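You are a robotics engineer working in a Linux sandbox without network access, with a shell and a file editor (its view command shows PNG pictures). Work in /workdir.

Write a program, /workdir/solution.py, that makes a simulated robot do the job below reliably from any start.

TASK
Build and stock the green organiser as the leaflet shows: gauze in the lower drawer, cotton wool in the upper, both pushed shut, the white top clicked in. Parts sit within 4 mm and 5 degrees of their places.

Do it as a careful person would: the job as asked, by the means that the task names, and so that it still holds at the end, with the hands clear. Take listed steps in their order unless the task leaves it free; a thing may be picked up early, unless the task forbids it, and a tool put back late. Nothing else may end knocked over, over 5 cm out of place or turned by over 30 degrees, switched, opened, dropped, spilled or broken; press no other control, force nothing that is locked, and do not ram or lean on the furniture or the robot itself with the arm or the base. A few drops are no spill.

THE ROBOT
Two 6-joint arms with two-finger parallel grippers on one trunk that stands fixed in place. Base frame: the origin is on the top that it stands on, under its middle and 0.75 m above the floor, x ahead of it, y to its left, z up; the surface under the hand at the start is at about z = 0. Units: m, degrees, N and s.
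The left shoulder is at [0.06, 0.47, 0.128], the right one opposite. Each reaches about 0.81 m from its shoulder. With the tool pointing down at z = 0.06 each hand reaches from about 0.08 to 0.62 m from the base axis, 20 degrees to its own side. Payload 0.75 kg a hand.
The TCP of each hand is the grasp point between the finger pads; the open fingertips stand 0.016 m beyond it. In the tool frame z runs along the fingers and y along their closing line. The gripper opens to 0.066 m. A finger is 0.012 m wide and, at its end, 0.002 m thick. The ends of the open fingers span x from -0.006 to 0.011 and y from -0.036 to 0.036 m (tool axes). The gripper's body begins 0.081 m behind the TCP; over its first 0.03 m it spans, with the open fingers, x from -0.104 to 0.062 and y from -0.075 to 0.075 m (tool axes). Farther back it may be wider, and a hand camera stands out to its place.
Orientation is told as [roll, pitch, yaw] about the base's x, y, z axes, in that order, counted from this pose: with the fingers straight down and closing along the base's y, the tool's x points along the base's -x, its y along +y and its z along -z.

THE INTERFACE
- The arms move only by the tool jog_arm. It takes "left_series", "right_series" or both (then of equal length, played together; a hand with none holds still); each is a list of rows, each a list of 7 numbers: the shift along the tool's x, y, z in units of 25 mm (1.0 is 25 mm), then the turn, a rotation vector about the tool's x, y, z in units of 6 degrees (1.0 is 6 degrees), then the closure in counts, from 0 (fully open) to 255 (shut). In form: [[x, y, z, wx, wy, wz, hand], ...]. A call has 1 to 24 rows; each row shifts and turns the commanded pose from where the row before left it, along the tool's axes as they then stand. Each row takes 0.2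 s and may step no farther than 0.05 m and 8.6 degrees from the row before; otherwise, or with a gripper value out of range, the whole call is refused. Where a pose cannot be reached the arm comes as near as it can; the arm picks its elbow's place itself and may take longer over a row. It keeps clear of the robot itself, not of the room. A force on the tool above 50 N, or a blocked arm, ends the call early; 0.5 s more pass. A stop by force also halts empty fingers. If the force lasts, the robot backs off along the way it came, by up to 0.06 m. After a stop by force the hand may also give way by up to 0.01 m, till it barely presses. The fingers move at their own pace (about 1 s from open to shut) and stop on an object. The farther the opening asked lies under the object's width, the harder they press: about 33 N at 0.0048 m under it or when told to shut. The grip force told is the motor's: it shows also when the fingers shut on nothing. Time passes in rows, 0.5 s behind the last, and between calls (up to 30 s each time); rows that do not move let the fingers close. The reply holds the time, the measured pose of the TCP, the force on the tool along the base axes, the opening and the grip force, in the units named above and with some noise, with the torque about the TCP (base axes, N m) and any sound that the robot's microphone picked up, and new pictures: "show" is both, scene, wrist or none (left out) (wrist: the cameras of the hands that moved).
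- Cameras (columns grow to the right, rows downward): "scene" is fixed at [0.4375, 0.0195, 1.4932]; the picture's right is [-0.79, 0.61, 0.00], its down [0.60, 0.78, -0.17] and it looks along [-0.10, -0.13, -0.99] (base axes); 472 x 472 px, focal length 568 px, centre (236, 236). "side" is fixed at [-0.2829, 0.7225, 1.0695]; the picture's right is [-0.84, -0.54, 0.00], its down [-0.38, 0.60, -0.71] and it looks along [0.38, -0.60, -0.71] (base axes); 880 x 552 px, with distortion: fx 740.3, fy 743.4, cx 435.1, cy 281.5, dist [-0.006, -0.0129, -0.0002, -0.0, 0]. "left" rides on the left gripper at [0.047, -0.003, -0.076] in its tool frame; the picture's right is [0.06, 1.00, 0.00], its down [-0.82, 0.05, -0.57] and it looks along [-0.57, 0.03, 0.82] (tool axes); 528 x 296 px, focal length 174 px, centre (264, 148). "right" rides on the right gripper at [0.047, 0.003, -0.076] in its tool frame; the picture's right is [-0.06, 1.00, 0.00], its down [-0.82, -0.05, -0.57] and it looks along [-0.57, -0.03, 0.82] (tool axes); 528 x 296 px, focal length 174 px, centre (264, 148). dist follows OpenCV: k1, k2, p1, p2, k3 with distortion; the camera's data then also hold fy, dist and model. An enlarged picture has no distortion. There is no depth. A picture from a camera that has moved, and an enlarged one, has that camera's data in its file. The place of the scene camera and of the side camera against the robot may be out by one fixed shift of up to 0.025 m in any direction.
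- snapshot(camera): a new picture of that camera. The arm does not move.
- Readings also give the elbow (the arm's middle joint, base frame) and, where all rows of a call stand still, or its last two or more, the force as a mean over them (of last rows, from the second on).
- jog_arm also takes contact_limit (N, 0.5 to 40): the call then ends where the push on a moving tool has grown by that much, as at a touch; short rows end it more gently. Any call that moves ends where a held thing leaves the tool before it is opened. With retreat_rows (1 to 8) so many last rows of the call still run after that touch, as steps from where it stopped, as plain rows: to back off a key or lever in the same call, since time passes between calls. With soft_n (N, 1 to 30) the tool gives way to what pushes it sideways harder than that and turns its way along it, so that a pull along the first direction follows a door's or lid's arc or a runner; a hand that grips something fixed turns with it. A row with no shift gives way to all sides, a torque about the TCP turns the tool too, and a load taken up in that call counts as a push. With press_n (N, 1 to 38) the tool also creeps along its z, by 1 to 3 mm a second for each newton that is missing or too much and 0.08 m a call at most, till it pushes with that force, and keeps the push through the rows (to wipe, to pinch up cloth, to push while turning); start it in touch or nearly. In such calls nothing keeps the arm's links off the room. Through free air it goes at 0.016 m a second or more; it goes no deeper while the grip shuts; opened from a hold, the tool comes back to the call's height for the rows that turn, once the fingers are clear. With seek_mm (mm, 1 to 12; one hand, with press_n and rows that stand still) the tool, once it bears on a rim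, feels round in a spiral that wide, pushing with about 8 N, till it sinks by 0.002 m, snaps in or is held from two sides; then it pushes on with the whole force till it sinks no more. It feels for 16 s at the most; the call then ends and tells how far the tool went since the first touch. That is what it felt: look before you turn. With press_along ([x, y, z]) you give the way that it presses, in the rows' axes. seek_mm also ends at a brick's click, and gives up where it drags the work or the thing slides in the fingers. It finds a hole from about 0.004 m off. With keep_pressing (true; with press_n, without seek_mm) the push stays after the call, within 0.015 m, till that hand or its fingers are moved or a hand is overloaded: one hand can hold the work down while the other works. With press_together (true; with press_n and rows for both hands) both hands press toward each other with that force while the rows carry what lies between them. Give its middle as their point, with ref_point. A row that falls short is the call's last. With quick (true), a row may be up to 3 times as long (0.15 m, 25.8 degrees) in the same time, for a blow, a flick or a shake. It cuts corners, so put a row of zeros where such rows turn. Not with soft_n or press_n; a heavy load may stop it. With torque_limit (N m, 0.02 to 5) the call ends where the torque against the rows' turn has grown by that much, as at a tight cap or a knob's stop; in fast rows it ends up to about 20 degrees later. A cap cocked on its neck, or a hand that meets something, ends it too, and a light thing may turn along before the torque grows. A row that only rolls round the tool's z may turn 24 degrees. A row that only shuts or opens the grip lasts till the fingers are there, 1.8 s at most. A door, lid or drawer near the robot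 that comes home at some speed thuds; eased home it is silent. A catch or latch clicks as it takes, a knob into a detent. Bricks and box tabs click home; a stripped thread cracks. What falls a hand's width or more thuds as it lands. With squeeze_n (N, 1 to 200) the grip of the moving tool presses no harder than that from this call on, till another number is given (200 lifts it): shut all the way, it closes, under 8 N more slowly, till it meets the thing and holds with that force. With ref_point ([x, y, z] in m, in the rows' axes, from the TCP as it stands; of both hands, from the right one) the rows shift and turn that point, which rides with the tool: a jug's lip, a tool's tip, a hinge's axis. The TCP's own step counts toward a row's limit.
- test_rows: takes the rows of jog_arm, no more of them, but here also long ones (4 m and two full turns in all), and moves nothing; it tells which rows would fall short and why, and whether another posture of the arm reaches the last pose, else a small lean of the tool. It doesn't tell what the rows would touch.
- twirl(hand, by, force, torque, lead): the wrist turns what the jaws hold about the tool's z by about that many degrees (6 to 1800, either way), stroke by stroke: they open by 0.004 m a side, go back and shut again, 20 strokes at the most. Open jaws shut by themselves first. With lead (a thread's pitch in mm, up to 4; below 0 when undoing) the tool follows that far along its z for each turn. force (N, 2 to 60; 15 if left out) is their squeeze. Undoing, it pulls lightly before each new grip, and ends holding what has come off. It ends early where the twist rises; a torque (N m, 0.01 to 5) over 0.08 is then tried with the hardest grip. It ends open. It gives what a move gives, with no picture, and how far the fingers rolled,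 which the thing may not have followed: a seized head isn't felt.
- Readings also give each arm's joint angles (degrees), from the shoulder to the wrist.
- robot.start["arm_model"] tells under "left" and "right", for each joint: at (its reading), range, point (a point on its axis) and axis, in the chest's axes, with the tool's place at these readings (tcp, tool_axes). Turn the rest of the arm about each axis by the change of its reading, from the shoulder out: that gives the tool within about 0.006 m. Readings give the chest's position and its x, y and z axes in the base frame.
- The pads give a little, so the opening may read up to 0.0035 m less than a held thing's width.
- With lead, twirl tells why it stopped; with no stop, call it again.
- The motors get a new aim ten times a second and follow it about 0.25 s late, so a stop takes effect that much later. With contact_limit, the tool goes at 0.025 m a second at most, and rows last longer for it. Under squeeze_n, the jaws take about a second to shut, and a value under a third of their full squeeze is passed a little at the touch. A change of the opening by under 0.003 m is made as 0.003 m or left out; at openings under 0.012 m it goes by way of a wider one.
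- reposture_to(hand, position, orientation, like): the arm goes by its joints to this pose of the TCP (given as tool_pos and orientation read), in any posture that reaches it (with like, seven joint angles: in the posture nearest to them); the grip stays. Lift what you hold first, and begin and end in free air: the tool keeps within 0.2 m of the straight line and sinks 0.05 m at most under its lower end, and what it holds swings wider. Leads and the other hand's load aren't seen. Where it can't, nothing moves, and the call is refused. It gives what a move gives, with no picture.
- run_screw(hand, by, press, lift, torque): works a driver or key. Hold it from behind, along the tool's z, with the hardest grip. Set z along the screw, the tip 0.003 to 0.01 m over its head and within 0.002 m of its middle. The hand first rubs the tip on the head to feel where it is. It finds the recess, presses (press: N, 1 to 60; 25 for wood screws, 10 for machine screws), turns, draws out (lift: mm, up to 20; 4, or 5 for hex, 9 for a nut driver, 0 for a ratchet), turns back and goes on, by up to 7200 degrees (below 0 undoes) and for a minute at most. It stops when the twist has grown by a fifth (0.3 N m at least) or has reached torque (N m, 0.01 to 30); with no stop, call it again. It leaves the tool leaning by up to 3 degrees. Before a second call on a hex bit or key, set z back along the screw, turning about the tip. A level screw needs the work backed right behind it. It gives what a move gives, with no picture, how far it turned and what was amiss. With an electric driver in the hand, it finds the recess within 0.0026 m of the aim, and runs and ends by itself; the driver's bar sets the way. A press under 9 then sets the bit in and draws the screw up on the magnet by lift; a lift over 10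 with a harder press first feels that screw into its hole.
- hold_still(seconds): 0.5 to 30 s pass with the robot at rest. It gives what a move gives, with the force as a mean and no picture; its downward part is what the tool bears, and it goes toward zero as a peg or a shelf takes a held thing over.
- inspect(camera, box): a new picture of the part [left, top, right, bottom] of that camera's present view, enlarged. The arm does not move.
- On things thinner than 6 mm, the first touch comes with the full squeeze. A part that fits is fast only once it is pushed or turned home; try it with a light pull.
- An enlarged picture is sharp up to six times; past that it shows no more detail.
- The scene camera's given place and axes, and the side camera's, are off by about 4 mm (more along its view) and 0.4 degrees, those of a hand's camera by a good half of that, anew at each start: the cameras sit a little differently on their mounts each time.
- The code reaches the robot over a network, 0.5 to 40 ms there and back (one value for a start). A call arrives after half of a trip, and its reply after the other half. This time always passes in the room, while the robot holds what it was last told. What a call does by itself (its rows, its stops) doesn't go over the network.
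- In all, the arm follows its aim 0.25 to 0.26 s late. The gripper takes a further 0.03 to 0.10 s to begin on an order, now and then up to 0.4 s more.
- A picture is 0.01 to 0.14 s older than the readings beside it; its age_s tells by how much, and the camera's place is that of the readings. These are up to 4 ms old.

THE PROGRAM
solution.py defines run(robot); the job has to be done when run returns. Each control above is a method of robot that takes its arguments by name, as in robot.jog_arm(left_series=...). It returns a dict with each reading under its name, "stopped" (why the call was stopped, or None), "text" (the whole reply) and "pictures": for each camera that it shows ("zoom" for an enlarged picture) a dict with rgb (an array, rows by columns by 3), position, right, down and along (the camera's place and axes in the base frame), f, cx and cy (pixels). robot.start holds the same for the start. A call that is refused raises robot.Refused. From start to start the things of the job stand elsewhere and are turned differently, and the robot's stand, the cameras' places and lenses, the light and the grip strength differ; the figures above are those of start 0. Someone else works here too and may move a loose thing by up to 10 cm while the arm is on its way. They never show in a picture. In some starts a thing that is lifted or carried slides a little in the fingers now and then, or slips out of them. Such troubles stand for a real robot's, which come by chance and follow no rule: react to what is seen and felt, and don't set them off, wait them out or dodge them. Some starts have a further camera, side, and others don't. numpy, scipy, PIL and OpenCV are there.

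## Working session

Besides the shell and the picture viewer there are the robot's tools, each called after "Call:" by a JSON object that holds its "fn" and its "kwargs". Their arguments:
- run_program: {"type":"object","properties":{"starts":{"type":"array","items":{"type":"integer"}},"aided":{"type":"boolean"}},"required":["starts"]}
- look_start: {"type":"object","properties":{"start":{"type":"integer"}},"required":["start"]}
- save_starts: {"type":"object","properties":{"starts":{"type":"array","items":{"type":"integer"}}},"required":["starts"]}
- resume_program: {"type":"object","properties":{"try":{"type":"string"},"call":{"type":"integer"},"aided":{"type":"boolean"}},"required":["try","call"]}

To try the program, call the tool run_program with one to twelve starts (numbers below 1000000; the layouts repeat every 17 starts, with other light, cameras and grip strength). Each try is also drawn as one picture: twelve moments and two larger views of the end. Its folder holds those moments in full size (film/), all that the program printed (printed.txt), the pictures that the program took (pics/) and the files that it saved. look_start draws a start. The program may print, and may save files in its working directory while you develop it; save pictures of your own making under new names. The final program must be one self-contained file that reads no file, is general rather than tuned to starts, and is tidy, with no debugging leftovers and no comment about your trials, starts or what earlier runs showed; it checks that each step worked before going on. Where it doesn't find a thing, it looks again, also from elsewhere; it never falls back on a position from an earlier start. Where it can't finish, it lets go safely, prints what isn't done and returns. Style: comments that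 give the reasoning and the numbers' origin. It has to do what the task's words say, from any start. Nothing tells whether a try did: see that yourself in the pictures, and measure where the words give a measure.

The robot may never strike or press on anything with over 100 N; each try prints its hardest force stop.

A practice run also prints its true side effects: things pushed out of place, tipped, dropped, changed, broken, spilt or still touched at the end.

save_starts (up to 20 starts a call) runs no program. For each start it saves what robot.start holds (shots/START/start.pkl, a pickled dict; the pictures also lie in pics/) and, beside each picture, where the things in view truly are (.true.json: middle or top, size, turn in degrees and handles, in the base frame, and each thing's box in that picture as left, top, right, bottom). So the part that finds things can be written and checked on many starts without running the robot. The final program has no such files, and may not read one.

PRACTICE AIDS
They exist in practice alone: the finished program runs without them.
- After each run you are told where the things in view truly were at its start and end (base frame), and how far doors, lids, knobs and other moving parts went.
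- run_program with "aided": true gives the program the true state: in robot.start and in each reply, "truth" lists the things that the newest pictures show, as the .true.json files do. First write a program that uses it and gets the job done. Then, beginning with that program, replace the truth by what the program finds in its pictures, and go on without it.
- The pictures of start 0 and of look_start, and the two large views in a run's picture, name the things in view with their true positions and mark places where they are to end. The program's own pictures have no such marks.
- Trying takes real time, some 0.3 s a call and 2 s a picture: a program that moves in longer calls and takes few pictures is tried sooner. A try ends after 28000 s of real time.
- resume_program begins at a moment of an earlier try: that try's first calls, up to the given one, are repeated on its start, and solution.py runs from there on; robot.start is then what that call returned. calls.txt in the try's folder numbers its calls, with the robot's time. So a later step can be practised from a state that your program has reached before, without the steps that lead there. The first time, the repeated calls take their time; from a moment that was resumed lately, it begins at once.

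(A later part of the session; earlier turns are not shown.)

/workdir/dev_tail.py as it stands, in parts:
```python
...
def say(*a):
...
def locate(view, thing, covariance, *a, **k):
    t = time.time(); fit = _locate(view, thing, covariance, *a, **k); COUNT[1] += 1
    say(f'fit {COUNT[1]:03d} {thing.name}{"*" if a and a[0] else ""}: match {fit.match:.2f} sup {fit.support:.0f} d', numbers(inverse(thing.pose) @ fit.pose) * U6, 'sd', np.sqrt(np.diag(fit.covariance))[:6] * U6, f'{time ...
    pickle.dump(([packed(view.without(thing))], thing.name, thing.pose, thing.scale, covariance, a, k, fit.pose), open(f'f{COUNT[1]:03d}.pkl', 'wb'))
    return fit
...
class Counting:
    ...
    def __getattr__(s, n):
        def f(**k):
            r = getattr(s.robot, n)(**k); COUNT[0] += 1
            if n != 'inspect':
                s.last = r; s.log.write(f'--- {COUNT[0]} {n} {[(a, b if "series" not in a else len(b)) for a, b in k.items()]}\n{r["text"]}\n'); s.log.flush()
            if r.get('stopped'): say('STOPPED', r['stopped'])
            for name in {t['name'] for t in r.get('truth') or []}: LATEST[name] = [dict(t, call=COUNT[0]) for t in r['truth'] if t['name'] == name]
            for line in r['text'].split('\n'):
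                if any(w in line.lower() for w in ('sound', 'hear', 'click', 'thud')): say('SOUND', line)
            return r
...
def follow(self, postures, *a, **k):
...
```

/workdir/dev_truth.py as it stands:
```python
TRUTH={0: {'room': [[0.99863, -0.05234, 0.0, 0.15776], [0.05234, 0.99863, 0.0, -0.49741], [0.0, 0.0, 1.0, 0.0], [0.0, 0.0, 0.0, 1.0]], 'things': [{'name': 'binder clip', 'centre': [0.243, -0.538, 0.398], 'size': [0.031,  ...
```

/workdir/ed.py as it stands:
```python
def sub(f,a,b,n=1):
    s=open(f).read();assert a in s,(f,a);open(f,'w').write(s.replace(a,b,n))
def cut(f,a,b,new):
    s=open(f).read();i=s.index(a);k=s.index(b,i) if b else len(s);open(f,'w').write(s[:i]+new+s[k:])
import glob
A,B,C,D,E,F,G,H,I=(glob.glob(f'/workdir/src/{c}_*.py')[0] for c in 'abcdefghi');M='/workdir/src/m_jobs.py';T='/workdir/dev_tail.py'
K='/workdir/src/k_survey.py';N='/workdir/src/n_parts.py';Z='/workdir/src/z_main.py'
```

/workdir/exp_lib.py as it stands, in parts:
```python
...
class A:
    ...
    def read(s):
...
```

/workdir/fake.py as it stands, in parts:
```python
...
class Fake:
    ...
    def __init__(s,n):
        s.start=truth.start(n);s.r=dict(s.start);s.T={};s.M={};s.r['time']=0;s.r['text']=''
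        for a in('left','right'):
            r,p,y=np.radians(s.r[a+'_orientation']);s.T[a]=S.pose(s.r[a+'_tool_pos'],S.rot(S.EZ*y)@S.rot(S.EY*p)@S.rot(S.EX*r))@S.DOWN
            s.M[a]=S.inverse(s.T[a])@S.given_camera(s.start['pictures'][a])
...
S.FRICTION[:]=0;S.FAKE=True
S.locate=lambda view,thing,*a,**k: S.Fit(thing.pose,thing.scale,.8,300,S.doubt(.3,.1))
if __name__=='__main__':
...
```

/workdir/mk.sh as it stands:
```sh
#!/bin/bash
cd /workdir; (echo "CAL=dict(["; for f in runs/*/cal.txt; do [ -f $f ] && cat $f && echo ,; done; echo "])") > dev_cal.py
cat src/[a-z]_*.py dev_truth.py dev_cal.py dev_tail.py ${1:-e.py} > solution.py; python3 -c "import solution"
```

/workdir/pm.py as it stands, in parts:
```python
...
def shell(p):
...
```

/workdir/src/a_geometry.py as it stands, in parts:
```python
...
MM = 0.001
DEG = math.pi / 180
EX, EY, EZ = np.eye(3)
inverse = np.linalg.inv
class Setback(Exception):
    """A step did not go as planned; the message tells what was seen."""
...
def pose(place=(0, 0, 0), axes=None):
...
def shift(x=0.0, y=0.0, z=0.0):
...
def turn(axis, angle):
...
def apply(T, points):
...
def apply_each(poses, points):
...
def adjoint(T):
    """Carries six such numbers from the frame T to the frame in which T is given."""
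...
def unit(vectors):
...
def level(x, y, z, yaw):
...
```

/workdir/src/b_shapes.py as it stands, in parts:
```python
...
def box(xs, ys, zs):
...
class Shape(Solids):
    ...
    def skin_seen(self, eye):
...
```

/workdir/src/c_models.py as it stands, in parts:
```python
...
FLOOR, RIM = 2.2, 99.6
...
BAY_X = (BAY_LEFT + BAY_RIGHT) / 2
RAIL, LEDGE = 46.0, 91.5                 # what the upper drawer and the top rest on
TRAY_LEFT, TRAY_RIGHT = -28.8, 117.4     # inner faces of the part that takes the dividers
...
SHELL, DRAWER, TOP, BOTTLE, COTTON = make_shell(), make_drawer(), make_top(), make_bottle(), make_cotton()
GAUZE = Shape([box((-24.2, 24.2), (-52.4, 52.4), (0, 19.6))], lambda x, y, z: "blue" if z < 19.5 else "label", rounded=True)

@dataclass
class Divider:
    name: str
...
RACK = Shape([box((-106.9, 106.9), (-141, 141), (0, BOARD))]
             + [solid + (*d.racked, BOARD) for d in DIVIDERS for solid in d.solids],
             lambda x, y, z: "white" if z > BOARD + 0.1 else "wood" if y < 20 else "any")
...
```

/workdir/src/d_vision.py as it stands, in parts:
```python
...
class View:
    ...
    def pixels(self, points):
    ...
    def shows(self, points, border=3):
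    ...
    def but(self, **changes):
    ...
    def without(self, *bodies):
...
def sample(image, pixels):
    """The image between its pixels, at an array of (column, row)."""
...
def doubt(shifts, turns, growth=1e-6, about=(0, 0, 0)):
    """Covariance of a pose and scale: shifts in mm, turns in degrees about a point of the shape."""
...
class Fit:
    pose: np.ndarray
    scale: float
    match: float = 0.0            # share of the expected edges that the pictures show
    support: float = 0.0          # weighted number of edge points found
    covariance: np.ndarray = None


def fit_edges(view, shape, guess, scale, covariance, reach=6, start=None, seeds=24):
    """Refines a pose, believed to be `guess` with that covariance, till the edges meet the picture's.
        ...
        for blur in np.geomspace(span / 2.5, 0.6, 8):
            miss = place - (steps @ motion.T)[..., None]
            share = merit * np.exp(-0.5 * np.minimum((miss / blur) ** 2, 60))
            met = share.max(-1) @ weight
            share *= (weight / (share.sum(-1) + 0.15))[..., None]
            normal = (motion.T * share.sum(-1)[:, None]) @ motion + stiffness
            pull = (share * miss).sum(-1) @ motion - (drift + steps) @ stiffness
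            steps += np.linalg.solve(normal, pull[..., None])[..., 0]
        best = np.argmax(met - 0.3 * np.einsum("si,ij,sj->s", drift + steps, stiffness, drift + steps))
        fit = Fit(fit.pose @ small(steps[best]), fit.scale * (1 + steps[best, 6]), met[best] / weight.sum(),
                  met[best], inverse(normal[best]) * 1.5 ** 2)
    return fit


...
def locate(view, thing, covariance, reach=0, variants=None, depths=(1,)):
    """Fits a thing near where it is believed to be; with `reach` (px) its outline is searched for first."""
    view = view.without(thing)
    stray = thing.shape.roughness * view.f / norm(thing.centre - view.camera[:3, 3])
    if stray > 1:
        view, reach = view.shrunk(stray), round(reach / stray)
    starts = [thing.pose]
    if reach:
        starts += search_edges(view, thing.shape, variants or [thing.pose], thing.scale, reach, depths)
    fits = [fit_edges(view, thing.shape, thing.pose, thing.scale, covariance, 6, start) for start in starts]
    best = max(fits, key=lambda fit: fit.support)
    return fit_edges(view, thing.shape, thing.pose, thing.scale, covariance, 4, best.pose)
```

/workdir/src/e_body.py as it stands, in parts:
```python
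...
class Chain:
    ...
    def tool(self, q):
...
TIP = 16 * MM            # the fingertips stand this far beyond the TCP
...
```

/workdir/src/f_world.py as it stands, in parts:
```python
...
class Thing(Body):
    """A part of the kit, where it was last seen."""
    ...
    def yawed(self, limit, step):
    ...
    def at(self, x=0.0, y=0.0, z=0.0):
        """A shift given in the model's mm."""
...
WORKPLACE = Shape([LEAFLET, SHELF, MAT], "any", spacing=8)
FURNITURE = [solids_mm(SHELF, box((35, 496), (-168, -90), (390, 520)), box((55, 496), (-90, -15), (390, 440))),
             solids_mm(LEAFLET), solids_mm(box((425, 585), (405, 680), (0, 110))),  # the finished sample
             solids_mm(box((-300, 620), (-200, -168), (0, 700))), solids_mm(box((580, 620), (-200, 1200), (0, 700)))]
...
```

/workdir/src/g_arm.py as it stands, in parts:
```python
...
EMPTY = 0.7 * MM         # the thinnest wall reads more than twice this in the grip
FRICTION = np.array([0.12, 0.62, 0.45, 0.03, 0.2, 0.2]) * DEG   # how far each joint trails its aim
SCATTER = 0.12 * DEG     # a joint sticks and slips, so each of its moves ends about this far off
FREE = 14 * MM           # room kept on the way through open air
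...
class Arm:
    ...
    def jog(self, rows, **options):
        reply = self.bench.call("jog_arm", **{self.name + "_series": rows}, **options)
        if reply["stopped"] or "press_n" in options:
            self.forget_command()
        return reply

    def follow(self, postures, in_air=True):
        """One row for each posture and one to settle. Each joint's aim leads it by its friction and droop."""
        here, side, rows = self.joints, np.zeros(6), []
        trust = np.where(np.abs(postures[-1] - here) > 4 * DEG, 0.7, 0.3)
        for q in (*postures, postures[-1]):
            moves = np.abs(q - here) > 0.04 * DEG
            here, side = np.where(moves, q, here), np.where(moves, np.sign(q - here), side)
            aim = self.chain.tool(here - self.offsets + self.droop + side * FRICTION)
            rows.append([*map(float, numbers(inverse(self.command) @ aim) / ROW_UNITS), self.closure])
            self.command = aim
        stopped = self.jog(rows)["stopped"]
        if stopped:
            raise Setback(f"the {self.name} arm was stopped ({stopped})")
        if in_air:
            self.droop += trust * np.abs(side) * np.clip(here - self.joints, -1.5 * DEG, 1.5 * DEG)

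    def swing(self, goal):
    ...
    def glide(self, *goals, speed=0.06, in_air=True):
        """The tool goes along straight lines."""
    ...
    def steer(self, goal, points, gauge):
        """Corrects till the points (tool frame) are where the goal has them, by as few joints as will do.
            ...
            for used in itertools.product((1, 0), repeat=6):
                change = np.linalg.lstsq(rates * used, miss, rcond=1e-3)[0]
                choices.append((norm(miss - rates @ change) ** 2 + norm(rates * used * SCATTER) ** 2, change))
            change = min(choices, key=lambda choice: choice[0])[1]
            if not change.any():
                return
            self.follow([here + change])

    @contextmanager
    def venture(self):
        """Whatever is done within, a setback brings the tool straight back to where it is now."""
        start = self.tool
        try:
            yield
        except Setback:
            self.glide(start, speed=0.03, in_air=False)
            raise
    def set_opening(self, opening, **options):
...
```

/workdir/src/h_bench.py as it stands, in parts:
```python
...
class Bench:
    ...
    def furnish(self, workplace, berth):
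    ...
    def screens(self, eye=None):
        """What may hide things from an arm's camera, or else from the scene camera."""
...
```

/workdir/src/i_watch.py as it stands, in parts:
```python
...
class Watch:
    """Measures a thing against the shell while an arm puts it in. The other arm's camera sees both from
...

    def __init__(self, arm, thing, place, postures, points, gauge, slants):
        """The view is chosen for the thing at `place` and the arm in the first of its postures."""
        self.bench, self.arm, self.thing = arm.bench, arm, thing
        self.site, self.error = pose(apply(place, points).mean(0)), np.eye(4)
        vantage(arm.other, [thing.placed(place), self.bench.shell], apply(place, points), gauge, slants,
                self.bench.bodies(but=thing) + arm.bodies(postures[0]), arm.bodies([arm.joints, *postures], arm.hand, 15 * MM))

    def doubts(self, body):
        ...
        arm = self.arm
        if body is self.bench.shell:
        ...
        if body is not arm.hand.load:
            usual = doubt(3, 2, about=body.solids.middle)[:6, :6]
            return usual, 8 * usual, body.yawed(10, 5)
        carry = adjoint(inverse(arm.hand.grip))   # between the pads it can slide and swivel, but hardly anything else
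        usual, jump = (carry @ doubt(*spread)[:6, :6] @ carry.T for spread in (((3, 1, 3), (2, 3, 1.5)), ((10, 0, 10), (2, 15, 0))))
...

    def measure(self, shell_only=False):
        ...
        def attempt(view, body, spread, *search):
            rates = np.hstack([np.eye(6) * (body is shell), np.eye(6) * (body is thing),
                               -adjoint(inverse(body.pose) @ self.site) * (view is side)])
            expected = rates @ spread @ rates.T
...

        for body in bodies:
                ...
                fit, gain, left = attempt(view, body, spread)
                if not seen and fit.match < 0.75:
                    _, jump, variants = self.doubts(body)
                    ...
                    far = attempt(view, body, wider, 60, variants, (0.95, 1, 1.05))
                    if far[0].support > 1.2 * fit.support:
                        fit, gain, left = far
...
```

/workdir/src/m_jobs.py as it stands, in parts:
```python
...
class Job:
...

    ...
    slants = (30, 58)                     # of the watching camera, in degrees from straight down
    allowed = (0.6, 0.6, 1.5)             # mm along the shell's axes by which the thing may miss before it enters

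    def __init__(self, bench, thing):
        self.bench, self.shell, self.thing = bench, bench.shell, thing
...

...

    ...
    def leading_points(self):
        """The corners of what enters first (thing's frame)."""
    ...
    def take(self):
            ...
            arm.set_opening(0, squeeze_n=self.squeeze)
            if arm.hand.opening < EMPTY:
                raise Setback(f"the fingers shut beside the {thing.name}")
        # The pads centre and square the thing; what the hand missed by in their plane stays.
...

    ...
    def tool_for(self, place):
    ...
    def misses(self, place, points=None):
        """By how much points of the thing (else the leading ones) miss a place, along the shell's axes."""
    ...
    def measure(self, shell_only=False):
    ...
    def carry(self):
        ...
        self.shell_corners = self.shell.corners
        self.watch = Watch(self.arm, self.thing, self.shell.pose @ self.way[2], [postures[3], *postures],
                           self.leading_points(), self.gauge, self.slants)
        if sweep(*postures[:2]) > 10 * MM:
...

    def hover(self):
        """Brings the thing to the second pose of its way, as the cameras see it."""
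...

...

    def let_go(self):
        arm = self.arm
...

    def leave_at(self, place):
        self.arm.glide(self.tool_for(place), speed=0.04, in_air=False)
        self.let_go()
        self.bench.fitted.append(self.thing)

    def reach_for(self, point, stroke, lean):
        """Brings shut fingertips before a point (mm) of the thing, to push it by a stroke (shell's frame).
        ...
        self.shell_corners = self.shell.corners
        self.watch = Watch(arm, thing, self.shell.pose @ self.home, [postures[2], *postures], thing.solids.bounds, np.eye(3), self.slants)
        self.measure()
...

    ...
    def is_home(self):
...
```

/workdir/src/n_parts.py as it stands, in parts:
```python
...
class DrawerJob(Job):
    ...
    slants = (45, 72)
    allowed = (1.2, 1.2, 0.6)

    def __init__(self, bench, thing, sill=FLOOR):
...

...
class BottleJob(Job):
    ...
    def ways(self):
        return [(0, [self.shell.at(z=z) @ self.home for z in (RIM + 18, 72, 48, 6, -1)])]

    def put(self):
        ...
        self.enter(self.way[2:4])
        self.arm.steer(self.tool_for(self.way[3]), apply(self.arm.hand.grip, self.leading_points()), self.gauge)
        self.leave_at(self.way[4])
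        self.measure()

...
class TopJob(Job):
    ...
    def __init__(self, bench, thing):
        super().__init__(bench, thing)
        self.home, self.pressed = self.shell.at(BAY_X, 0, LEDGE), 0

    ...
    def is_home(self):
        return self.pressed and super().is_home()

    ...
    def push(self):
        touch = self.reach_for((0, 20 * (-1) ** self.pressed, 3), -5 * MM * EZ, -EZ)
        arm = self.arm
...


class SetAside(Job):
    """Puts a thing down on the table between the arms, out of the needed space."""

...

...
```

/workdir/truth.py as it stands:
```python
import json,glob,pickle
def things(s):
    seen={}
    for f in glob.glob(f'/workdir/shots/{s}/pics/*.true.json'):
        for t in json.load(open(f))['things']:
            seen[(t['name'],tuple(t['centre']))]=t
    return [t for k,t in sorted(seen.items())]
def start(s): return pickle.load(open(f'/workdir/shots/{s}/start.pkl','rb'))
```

View /workdir/v/a.png

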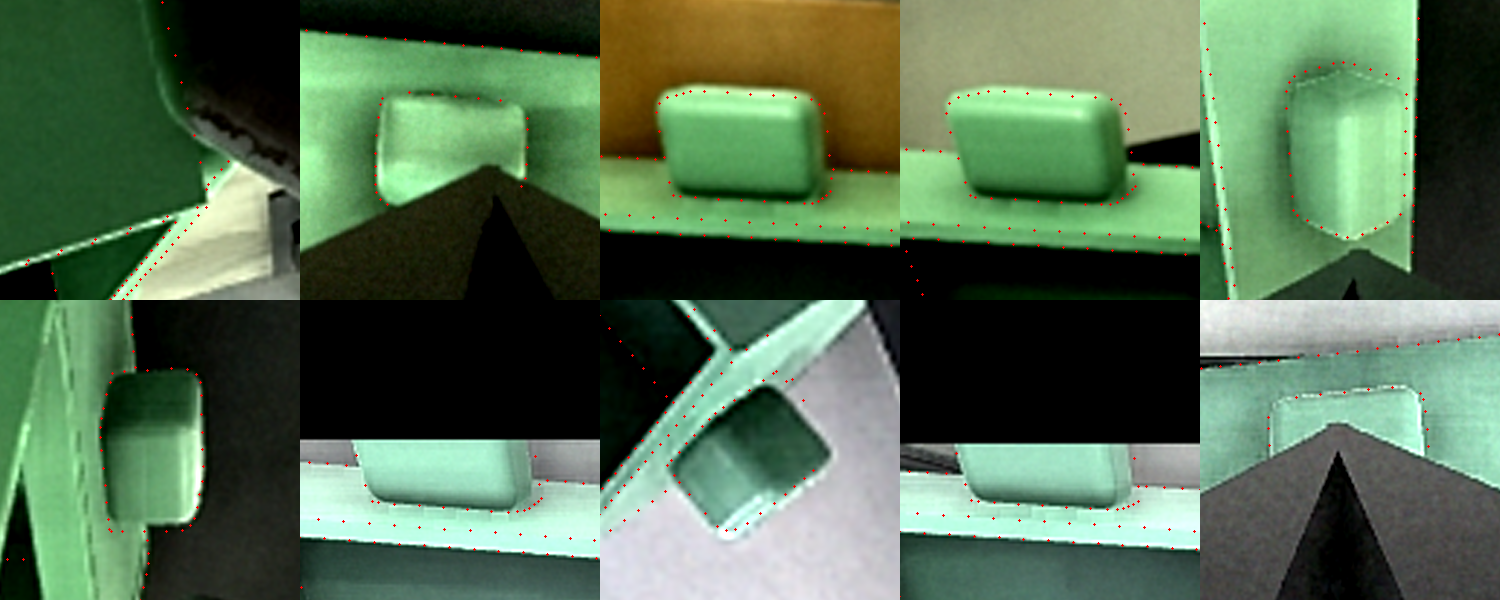

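```bash
cd /workdir && cp -r src /tmp/src_ctx4 && cat > p.py <<'E'
from ed import *
# evidence
sub(D,'''    covariance: np.ndarray = None

''','''    covariance: np.ndarray = None
    evidence: float = 0.0         # support beyond what chance gives, less a price for straying from the belief

''')
sub(D,'''        best = np.argmax(met - 0.3 * np.einsum("si,ij,sj->s", drift + steps, stiffness, drift + steps))
''','''        evidence = met - CHANCE * weight.sum() - 0.3 * np.einsum("si,ij,sj->s", drift + steps, stiffness, drift + steps)
        best = np.argmax(evidence)
''')
sub(D,"inverse(normal[best]) * 1.5 ** 2)","inverse(normal[best]) * 1.5 ** 2, evidence[best])")
sub(D,"key=lambda fit: fit.support","key=lambda fit: fit.evidence")
sub(D,'''@dataclass
class Fit:''','''CHANCE = 0.3             # the share of a shape's edges that a wrong pose finds in a busy picture


@dataclass
class Fit:''')
# watch
sub(I,'''    def __init__(self, arm, thing, place, postures, points, gauge, slants):
        """The view is chosen for the thing at `place` and the arm in the first of its postures."""
        self.bench, self.arm, self.thing = arm.bench, arm, thing
''','''    def __init__(self, job, place, postures, points, gauge):
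        """The view is chosen for the thing at `place` and the arm in the first of its postures."""
        arm, thing = job.arm, job.thing
        self.bench, self.arm, self.thing, self.play = job.bench, arm, thing, job.play
''')
sub(I,"apply(place, points), gauge, slants,","apply(place, points), gauge, job.slants,")
sub(I,'''            usual = doubt(3, 2, about=body.solids.middle)[:6, :6]
            return usual, 8 * usual, body.yawed(10, 5)
''','''            usual, jump = (doubt(*spread, about=body.solids.middle)[:6, :6] for spread in self.play)
            return usual, jump, body.yawed(10, 5)
''')
sub(I,'''            rates = np.hstack([np.eye(6) * (body is shell), np.eye(6) * (body is thing),
''','''            rates = np.hstack([adjoint(inverse(body.pose) @ shell.pose) * (body not in bench.loose), np.eye(6) * (body is thing),
''')
sub(I,"if not seen and fit.match < 0.75:","if not seen and fit.match < 0.75 and fit.evidence < 200:")
sub(I,"if far[0].support > 1.2 * fit.support:","if far[0].evidence > 1.2 * fit.evidence + 5:")
sub(M,'''        self.watch = Watch(self.arm, self.thing, self.shell.pose @ self.way[2], [postures[3], *postures],
                           self.leading_points(), self.gauge, self.slants)''','''        self.watch = Watch(self, self.shell.pose @ self.way[2], [postures[3], *postures], self.leading_points(), self.gauge)''')
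sub(M,"Watch(arm, thing, self.shell.pose @ self.home, [postures[2], *postures], thing.solids.bounds, np.eye(3), self.slants)","Watch(self, self.shell.pose @ self.home, [postures[2], *postures], thing.solids.bounds, np.eye(3))")
sub(M,'''may miss before it enters
''','''may miss before it enters
    play = ((3, 2), (9, 6))               # mm and degrees by which it settles when let go: as a rule, and at worst
''')
cut(M,"    def hover(self):","    def let_go(self):",'''    def steer_to(self, place, slack=1):
        self.arm.steer(self.tool_for(place), apply(self.arm.hand.grip, self.leading_points()), self.gauge / slack)

    def hover(self):
        """Brings the thing to the second pose of its way, as the cameras see it."""
        place = self.way[1]
        for slack in (3, 1, 1):
            if np.abs(self.misses(place)).max() > 3 * MM:
                self.steer_to(place, slack)
                self.measure()
        self.steer_to(place)

    def advance(self, places):
        """Goes through the poses and tells whether the thing has followed. If it snags, it is stirred while it is pushed on."""
        across = unit(np.cross(places[-1][:3, 3] - self.way[1][:3, 3], EX))
        stirs = [pose(2 * MM * (math.cos(k * math.pi / 2) * EX + math.sin(k * math.pi / 2) * across)) @ places[-1] for k in range(7)]
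        for path in (places, [*stirs, places[-1]]):
            self.arm.glide(*map(self.tool_for, path), speed=0.02, in_air=False)
            self.measure()
            if np.abs(self.misses(places[-1])).max() < 3.5 * MM:
                return True
        return False

    def enter(self, *steps):
        for _ in range(4):
            self.hover()
            before = self.arm.tool
            with self.arm.venture():
                if all(self.advance(places) for places in steps):
                    return
            self.arm.glide(before, speed=0.03, in_air=False)
            self.measure()
        raise Setback(f"the {self.thing.name} does not go in")

''')
sub(M,'''            if arm.hand.opening < EMPTY:
                raise Setback(f"the fingers shut beside the {thing.name}")''','''            if not (EMPTY < arm.hand.opening < 4.5 * MM if self.thin else arm.hand.opening > 14 * MM):
                arm.set_opening(self.opening)
                raise Setback(f"the fingers did not shut on the {thing.name} alone")''')
sub(N,'''    allowed = (1.2, 1.2, 0.6)
''','''    allowed = (0.6, 1.5, 0.8)
    play = (((0.6, 3, 0.7), (1, 0.3, 0.5)), ((0, 25, 0), 0))   # in its slot it can only slide
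''')
sub(N,"(RIM + 18, 72, 48, 6, -1)","(RIM + 18, 72, 48, 2)")
sub(N,'''        self.arm.steer(self.tool_for(self.way[3]), apply(self.arm.hand.grip, self.leading_points()), self.gauge)
        self.leave_at(self.way[4])
''','''        self.steer_to(self.way[3])
        self.leave()
''')
sub(M,'''    def leave_at(self, place):
        self.arm.glide(self.tool_for(place), speed=0.04, in_air=False)
''','''    def leave(self, place=None):
        if place is not None:
            self.arm.glide(self.tool_for(place), speed=0.04, in_air=False)
''')
sub(N,"leave_at","leave",99)
sub(C,"46.0, 91.5","46.0, 92.0")
# press
sub(G,'''SCATTER =''','''STIFFNESS = np.array([43, 265, 227, 78, 37, 10])                # N m per radian by which a joint is held off its aim
SCATTER =''')
sub(G,'''        if reply["stopped"] or "press_n" in options:''','''        if reply["stopped"]:''')
sub(G,'''        stopped = self.jog(rows)["stopped"]
        if stopped:
            raise Setback(f"the {self.name} arm was stopped ({stopped})")
        if in_air:
            self.droop += trust * np.abs(side) * np.clip(here - self.joints, -1.5 * DEG, 1.5 * DEG)
''','''        reply = self.jog(rows)
        if reply["stopped"]:
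            raise Setback(f"the {self.name} arm was stopped ({reply['stopped']})")
        if in_air:
            self.droop += trust * np.abs(side) * np.clip(here - self.joints, -1.5 * DEG, 1.5 * DEG)
        return reply
''')
sub(G,'''    @contextmanager''','''    def press(self, force):
        """Leans the fingertips on what they touch and eases off again. Each joint's aim is moved by just
        what gives its share of the force, so that nothing is pushed sideways."""
        here = self.joints
        tips = apply_each(self.chain.tool(here + 1e-4 * np.eye(6)), TIP * EZ[None])[:, 0]
        torques = (tips - apply(self.tool, TIP * EZ)) @ force / 1e-4
        return self.follow(here + np.outer(np.r_[0.1:1:8j, 1, 1, 1:0:5j], torques / STIFFNESS), in_air=False)

    @contextmanager''')
cut(N,'''        touch = self.reach_for((0, 20 *''','''class SetAside''','''        touch = self.reach_for((0, 20 * (-1) ** self.presses, 3), -5 * MM * EZ, -EZ)
        arm = self.arm
        self.presses += 1
        with arm.venture():
            arm.glide(shift(z=-3 * MM) @ touch, speed=0.02, in_air=False)
            self.clicked = any("heard" in arm.press(-newtons * EZ)["text"] for newtons in (14, 24, 34)) or self.clicked
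        arm.glide(shift(z=45 * MM) @ touch, in_air=False)
        self.measure()


''')
sub(N,"self.home, self.pressed = self.shell.at(BAY_X, 0, LEDGE), 0","self.home, self.presses, self.clicked = self.shell.at(BAY_X, 0, LEDGE), 0, False")
sub(N,"return self.pressed and super().is_home()","return self.clicked and self.presses > 1 and super().is_home()")
sub(T,"sup {fit.support:.0f}","sup {fit.support:.0f} ev {fit.evidence:.0f}")
sub(T,"say('SOUND', line)","say('SOUND', line, [(a, b) for a, b in r.items() if 'hear' in a or 'sound' in a])")
sub('/workdir/fake.py',"S.doubt(.3,.1))","S.doubt(.3,.1),200)")
E
python3 p.py && ./mk.sh && timeout -s INT 200 python3 fake.py 13 | tail -5 | cut -c1-200
```

```text
[  61s c490] measure [-74.58  -0.22  94.6    0.     0.     0.03] cam [0. 0. 0. 0. 0. 0.]  0.0s
[  61s c491] reach_for left cost [0.49] z [ 0.13 -0.16 -0.98] width 0.002 1.2s
[  61s c498] measure [-74.58  -0.22  94.6    0.     0.     0.03] cam [0. 0. 0. 0. 0. 0.]  0.0s
[  61s c498] SETBACK top the top could not be put in its place
robot time 720 cpu 61
```

```bash
cd /workdir && sed -i "s/s.r\['text'\]=''/s.r['text']='';s.r['heard']='snap'/" fake.py && cut -c1-220 mktruth.py; cat mont.py; G=0.7 S=0.8 python3 mont.py v/a.png 5 $(for i in 17 18 19 20 21 22 23 24 25 26 27 28 31 32 33; do ls shots/$i/pics/*scene.png; done)
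```

```text
from an9 import *
D={}
for s in range(17):
    D[s]=dict(room=room(s).round(5).tolist(),things=[{k:t.get(k) for k in('name','centre','size','yaw','tilt','foot_top_z')} for t in truth.things(s)])
open('dev_truth.py','w').write('TRUTH='+repr(D)+'\n')
for s in range(17): print(s,[t['name'][:14] for t in D[s]['things'] if any(k in t['name'] for k in('divider','drawer','top','bottle','gauze','cotton'))].__len__())
import sys,cv2,numpy as np,os
# usage: [G=gamma] [S=scale] mont.py out cols files...
out=sys.argv[1];cols=int(sys.argv[2]);fs=sys.argv[3:]
S=float(os.environ.get('S',1));G=float(os.environ.get('G',0.7))
ims=[cv2.imread(f) for f in fs]
ims=[cv2.resize(i,None,fx=S,fy=S,interpolation=cv2.INTER_AREA if S<1 else cv2.INTER_CUBIC) for i in ims]
h=max(i.shape[0] for i in ims);w=max(i.shape[1] for i in ims)
rows=-(-len(ims)//cols)
M=np.zeros((rows*h,cols*w,3),np.uint8)
for k,i in enumerate(ims):
    i=(255*(i/255.)**G).astype(np.uint8)
    cv2.putText(i,os.path.basename(fs[k])[:-4][:30],(3,12),0,0.4,(0,255,255),1)
    M[k//cols*h:k//cols*h+i.shape[0],k%cols*w:k%cols*w+i.shape[1]]=i
cv2.imwrite(out,M)
```

View /workdir/v/a.png

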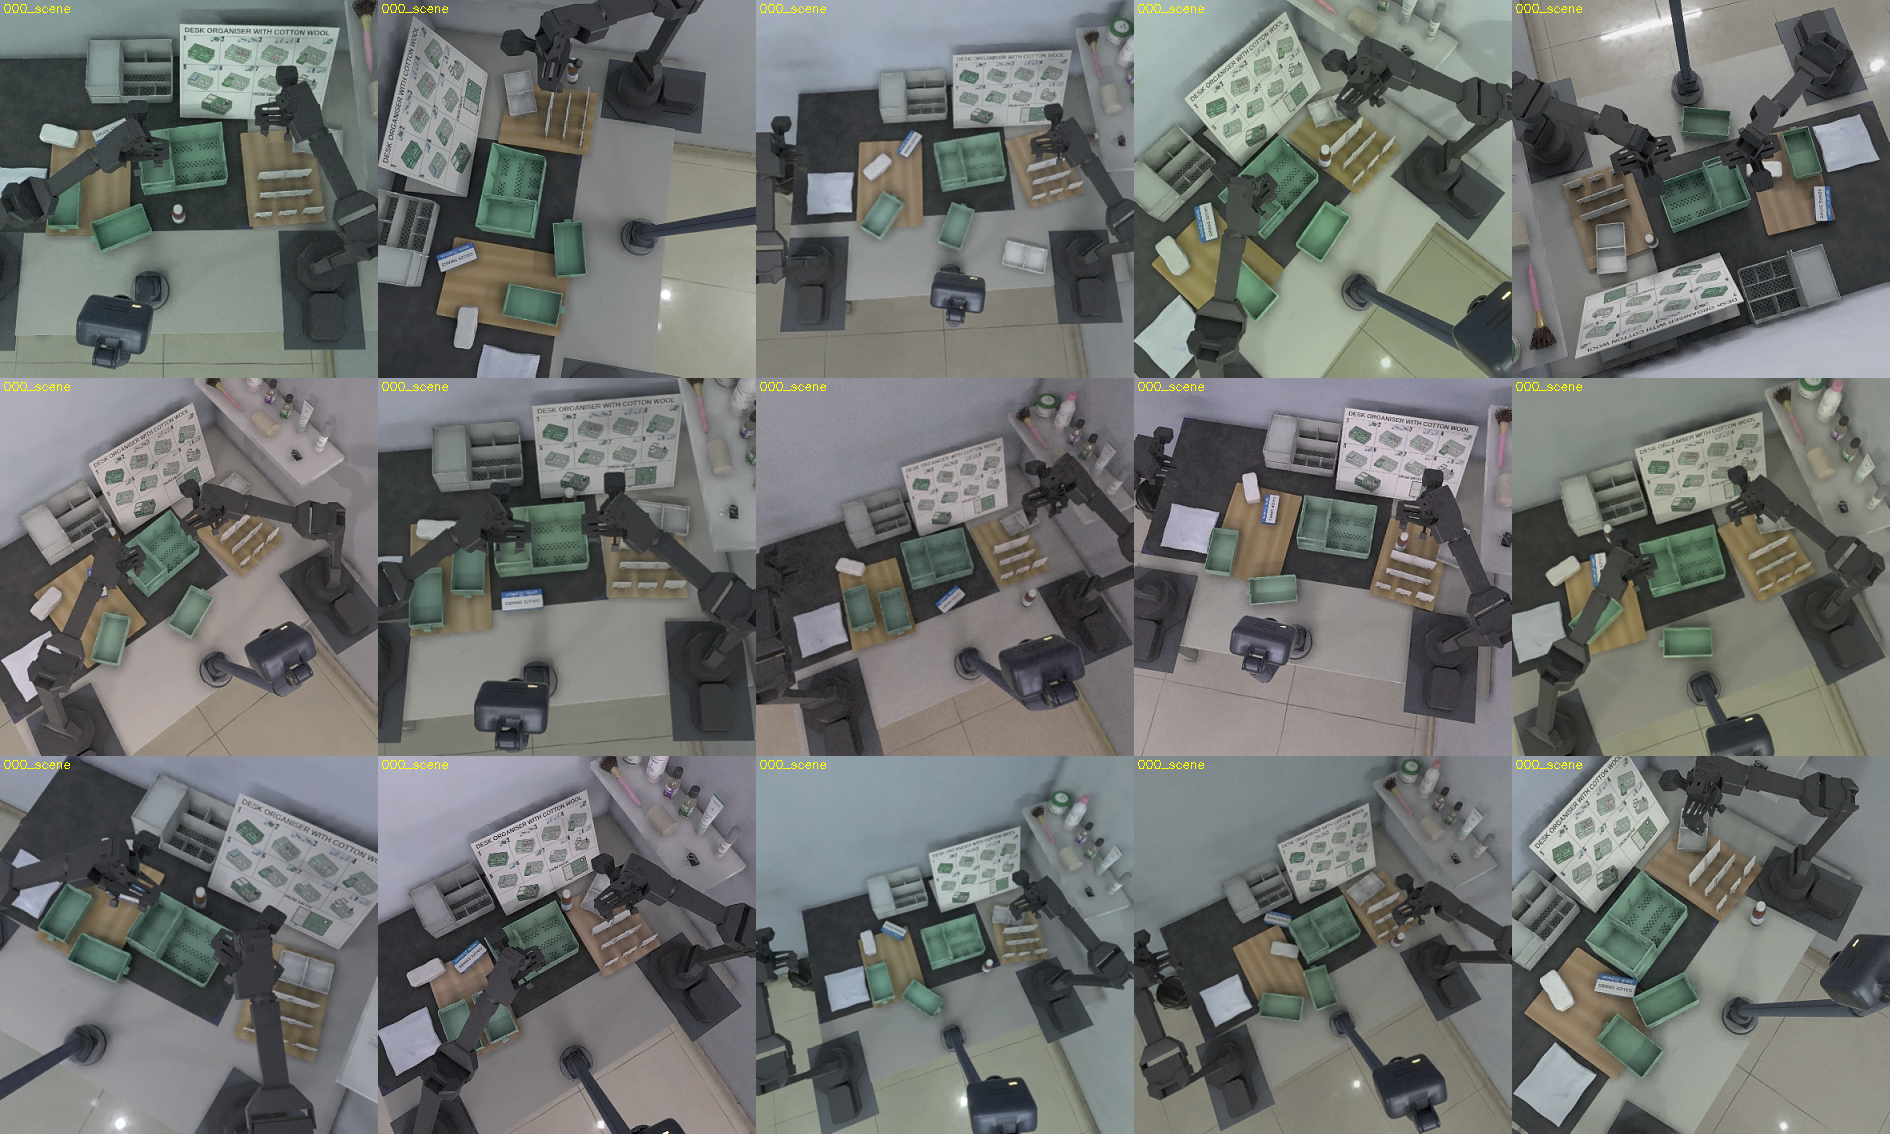

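```bash
cd /workdir && cat > sv.py <<'E'
"""survey helpers on saved starts"""
exec(open('dev.py').read());exec(open('dev_truth.py').read())
import truth
CS=pickle.load(open('camshift.pkl','rb'))
class R0:
    def __init__(s,n): s.start=truth.start(n)
def tt(s,w): return [t for t in TRUTH[s%17]['things'] if w in t['name']]
def true_all(s):
    t=tt(s,'shell')[0];sc=t['size'][0]/.24;W=level(*t['centre'][:2],t['foot_top_z'][0],t['yaw']*DEG);out=[Thing('shell',SHELL,W,sc)]
    t=tt(s,'low long')[0];out.append(Thing('rack',RACK,level(*t['centre'][:2],W[2,3],t['yaw']*DEG)@shift(y=59*MM*sc),sc))
    for name,word,shape in(('drawer','green drawer',DRAWER),('gauze','gauze',GAUZE),('cotton','folded',COTTON),('bottle','spirit',BOTTLE),('top','organiser top',TOP)):
        for t in tt(s,word):
            T=level(*t['centre'],t['yaw']*DEG)
            if t['tilt']>60: T=T@turn(EY,math.pi/2)
            out.append(Thing(name,shape,T@pose(-shape.middle*sc),sc))
    return out
STARTS=sorted(int(d) for d in os.listdir('shots'))
E
cat > an18.py <<'E'
exec(open('sv.py').read())
print(type(CS),list(CS.items())[:2] if isinstance(CS,dict) else CS[:2])
from collections import defaultdict
St=defaultdict(list)
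for s in STARTS:
    if s not in CS: continue
    b=Bench(R0(s));b.things=true_all(s);b.table=b.things[0].pose[2,3];room=np.array(TRUTH[s%17]['room']);b.furnish(room,0)
    v=b.lenses['scene'];v.screens=b.screens()
    f=locate(v,b.things[0],doubt(20,.4),14,None,(.98,1,1.02));v.camera=pose(b.things[0].pose[:3,3]-f.pose[:3,3])@v.camera
    L=np.log(v.smooth+5);F=np.dstack([L[...,1]-(L[...,0]+L[...,2])/2,L[...,0]-L[...,2],L.mean(-1)])
    P=apply(room,WORKPLACE.skin);lf=(WORKPLACE.skin[:,2]>.005)&(WORKPLACE.skin[:,2]<.3)&(WORKPLACE.skin_normals[:,2]>.2)
    ok=v.but(screens=[x for x in v.screens if x.solids is not FURNITURE[1]]).shows(P)
    ref=sample(F,v.pixels(P[lf&ok]));ref=np.median(ref[ref[:,2]>np.median(ref[:,2])],0)
    grey=np.median(F.reshape(-1,3),0);grey[2]=np.percentile(F[...,2],97)
    St['leaf-grey'].append(ref-grey)
    F=F-(ref if len(sys.argv)>1 else grey).astype('f4')
    St['mat'].append(np.median(sample(F,v.pixels(P[ok&(WORKPLACE.skin[:,2]<.001)])),0))
    St['table'].append(np.median(sample(F,v.pixels(box(np.arange(0,.15,.02),np.arange(-.3,.3,.03),(0,)))),0))
    for t in b.things:
        i=t.shape.skin_seen(apply(inverse(t.pose),v.camera[:3,3])/t.scale);P=apply(t.pose,t.shape.skin[i]*t.scale);ok=v.without(t).shows(P)
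        for c in set(t.shape.colours[i[ok]]):
            m=ok&(t.shape.colours[i]==c)
            if m.sum()>8:
                x=sample(F,v.pixels(P[m]));St[t.name+' '+c].append(np.median(x,0))
                if c=='label': St[t.name+' bluest'].append(x[np.argsort(x[:,1])[len(x)//6]])
for k,x in sorted(St.items()): print(f'{k:14}',len(x),*np.percentile(x,(3,50,97),axis=0).T)
E
python3 an18.py; python3 an18.py leaf | tail -n +2
```

```text
<class 'dict'> [((0, 'scene'), array([ 0.01,  0.01, -0.  ])), ((0, 'side'), array([-0.  ,  0.01, -0.01]))]
```

```bash
cd /workdir && sed -i '/if s not in CS/d; /^print(type/d' an18.py && python3 an18.py; python3 an18.py leaf
```

```text
bottle any     21 [-0.09 -0.04  0.03] [-0.07  0.05  0.25] [-1.59 -1.03 -0.58]
bottle bluest  21 [-0.07 -0.03  0.03] [-0.13 -0.06 -0.  ] [-1.21 -0.43 -0.09]
bottle brown   27 [-0.09 -0.02  0.06] [0.17 0.36 0.75] [-1.7  -1.34 -0.89]
bottle label   21 [-0.05 -0.02  0.01] [-0.07 -0.01  0.03] [-1.2  -0.33 -0.1 ]
bottle white   27 [-0.03 -0.01  0.01] [-0.01  0.02  0.06] [-0.25 -0.06  0.08]
cotton white   33 [-0.02 -0.01 -0.  ] [-0.    0.02  0.05] [-0.17  0.02  0.16]
drawer green   70 [0.17 0.24 0.31] [-0.21 -0.14  0.05] [-1.31 -0.75 -0.52]
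gauze blue     18 [-0.07 -0.05  0.  ] [-0.55 -0.2   0.04] [-1.18 -0.92 -0.45]
gauze bluest   27 [-0.1  -0.04  0.04] [-0.8  -0.67 -0.5 ] [-1.18 -0.51 -0.33]
gauze label    27 [-0.07 -0.02  0.  ] [-0.56 -0.08 -0.01] [-0.5  -0.21 -0.03]
leaf-grey      37 [-0.03 -0.01  0.  ] [0.02 0.03 0.07] [-0.1  -0.01  0.12]
mat            37 [-0.02 -0.    0.02] [-0.05 -0.01  0.02] [-1.6  -1.4  -0.92]
rack any       27 [0.01 0.05 0.12] [0.34 0.45 0.58] [-0.99 -0.73 -0.51]
rack white     35 [-0.02 -0.    0.01] [0.05 0.09 0.18] [-0.68 -0.32 -0.09]
rack wood      37 [0.01 0.05 0.11] [0.41 0.48 0.57] [-0.99 -0.85 -0.62]
shell green    37 [0.2  0.25 0.34] [-0.22 -0.13 -0.07] [-1.1 -0.8 -0.6]
table          37 [-0.    0.01  0.03] [0.04 0.06 0.09] [-0.49 -0.32 -0.12]
top white      28 [-0.02 -0.    0.01] [-0.02  0.02  0.14] [-0.63 -0.39 -0.12]
bottle any     21 [-0.07 -0.03  0.04] [-0.1   0.01  0.21] [-1.5  -1.05 -0.67]
bottle bluest  21 [-0.05 -0.02  0.04] [-0.16 -0.09 -0.07] [-1.12 -0.45 -0.15]
bottle brown   27 [-0.08 -0.01  0.09] [0.13 0.34 0.72] [-1.7  -1.3  -0.82]
bottle label   21 [-0.03 -0.01  0.02] [-0.1  -0.05 -0.02] [-1.11 -0.36 -0.2 ]
bottle white   27 [-0.01  0.    0.01] [-0.05 -0.02  0.  ] [-0.26 -0.07  0.11]
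cotton white   33 [-0.01 -0.    0.01] [-0.03 -0.01  0.  ] [-0.14  0.    0.19]
drawer green   70 [0.18 0.24 0.33] [-0.24 -0.17  0.02] [-1.23 -0.74 -0.45]
gauze blue     18 [-0.07 -0.04  0.01] [-0.6  -0.23 -0.01] [-1.2  -0.88 -0.46]
gauze bluest   27 [-0.09 -0.03  0.04] [-0.84 -0.68 -0.54] [-1.09 -0.54 -0.38]
gauze label    27 [-0.05 -0.01  0.01] [-0.59 -0.11 -0.07] [-0.5  -0.23 -0.01]
leaf-grey      37 [-0.03 -0.01  0.  ] [0.02 0.03 0.07] [-0.1  -0.01  0.12]
mat            37 [-0.01  0.01  0.03] [-0.09 -0.05 -0.02] [-1.58 -1.42 -0.91]
rack any       27 [0.01 0.05 0.12] [0.29 0.42 0.55] [-0.95 -0.73 -0.5 ]
rack white     35 [-0.    0.01  0.02] [0.03 0.05 0.14] [-0.66 -0.31 -0.11]
rack wood      37 [0.01 0.06 0.12] [0.37 0.45 0.54] [-1.02 -0.81 -0.66]
shell green    37 [0.22 0.26 0.35] [-0.26 -0.17 -0.11] [-1.04 -0.79 -0.56]
table          37 [0.   0.02 0.04] [0.   0.03 0.05] [-0.49 -0.31 -0.09]
top white      28 [-0.    0.01  0.02] [-0.04 -0.02  0.11] [-0.63 -0.39 -0.07]
```

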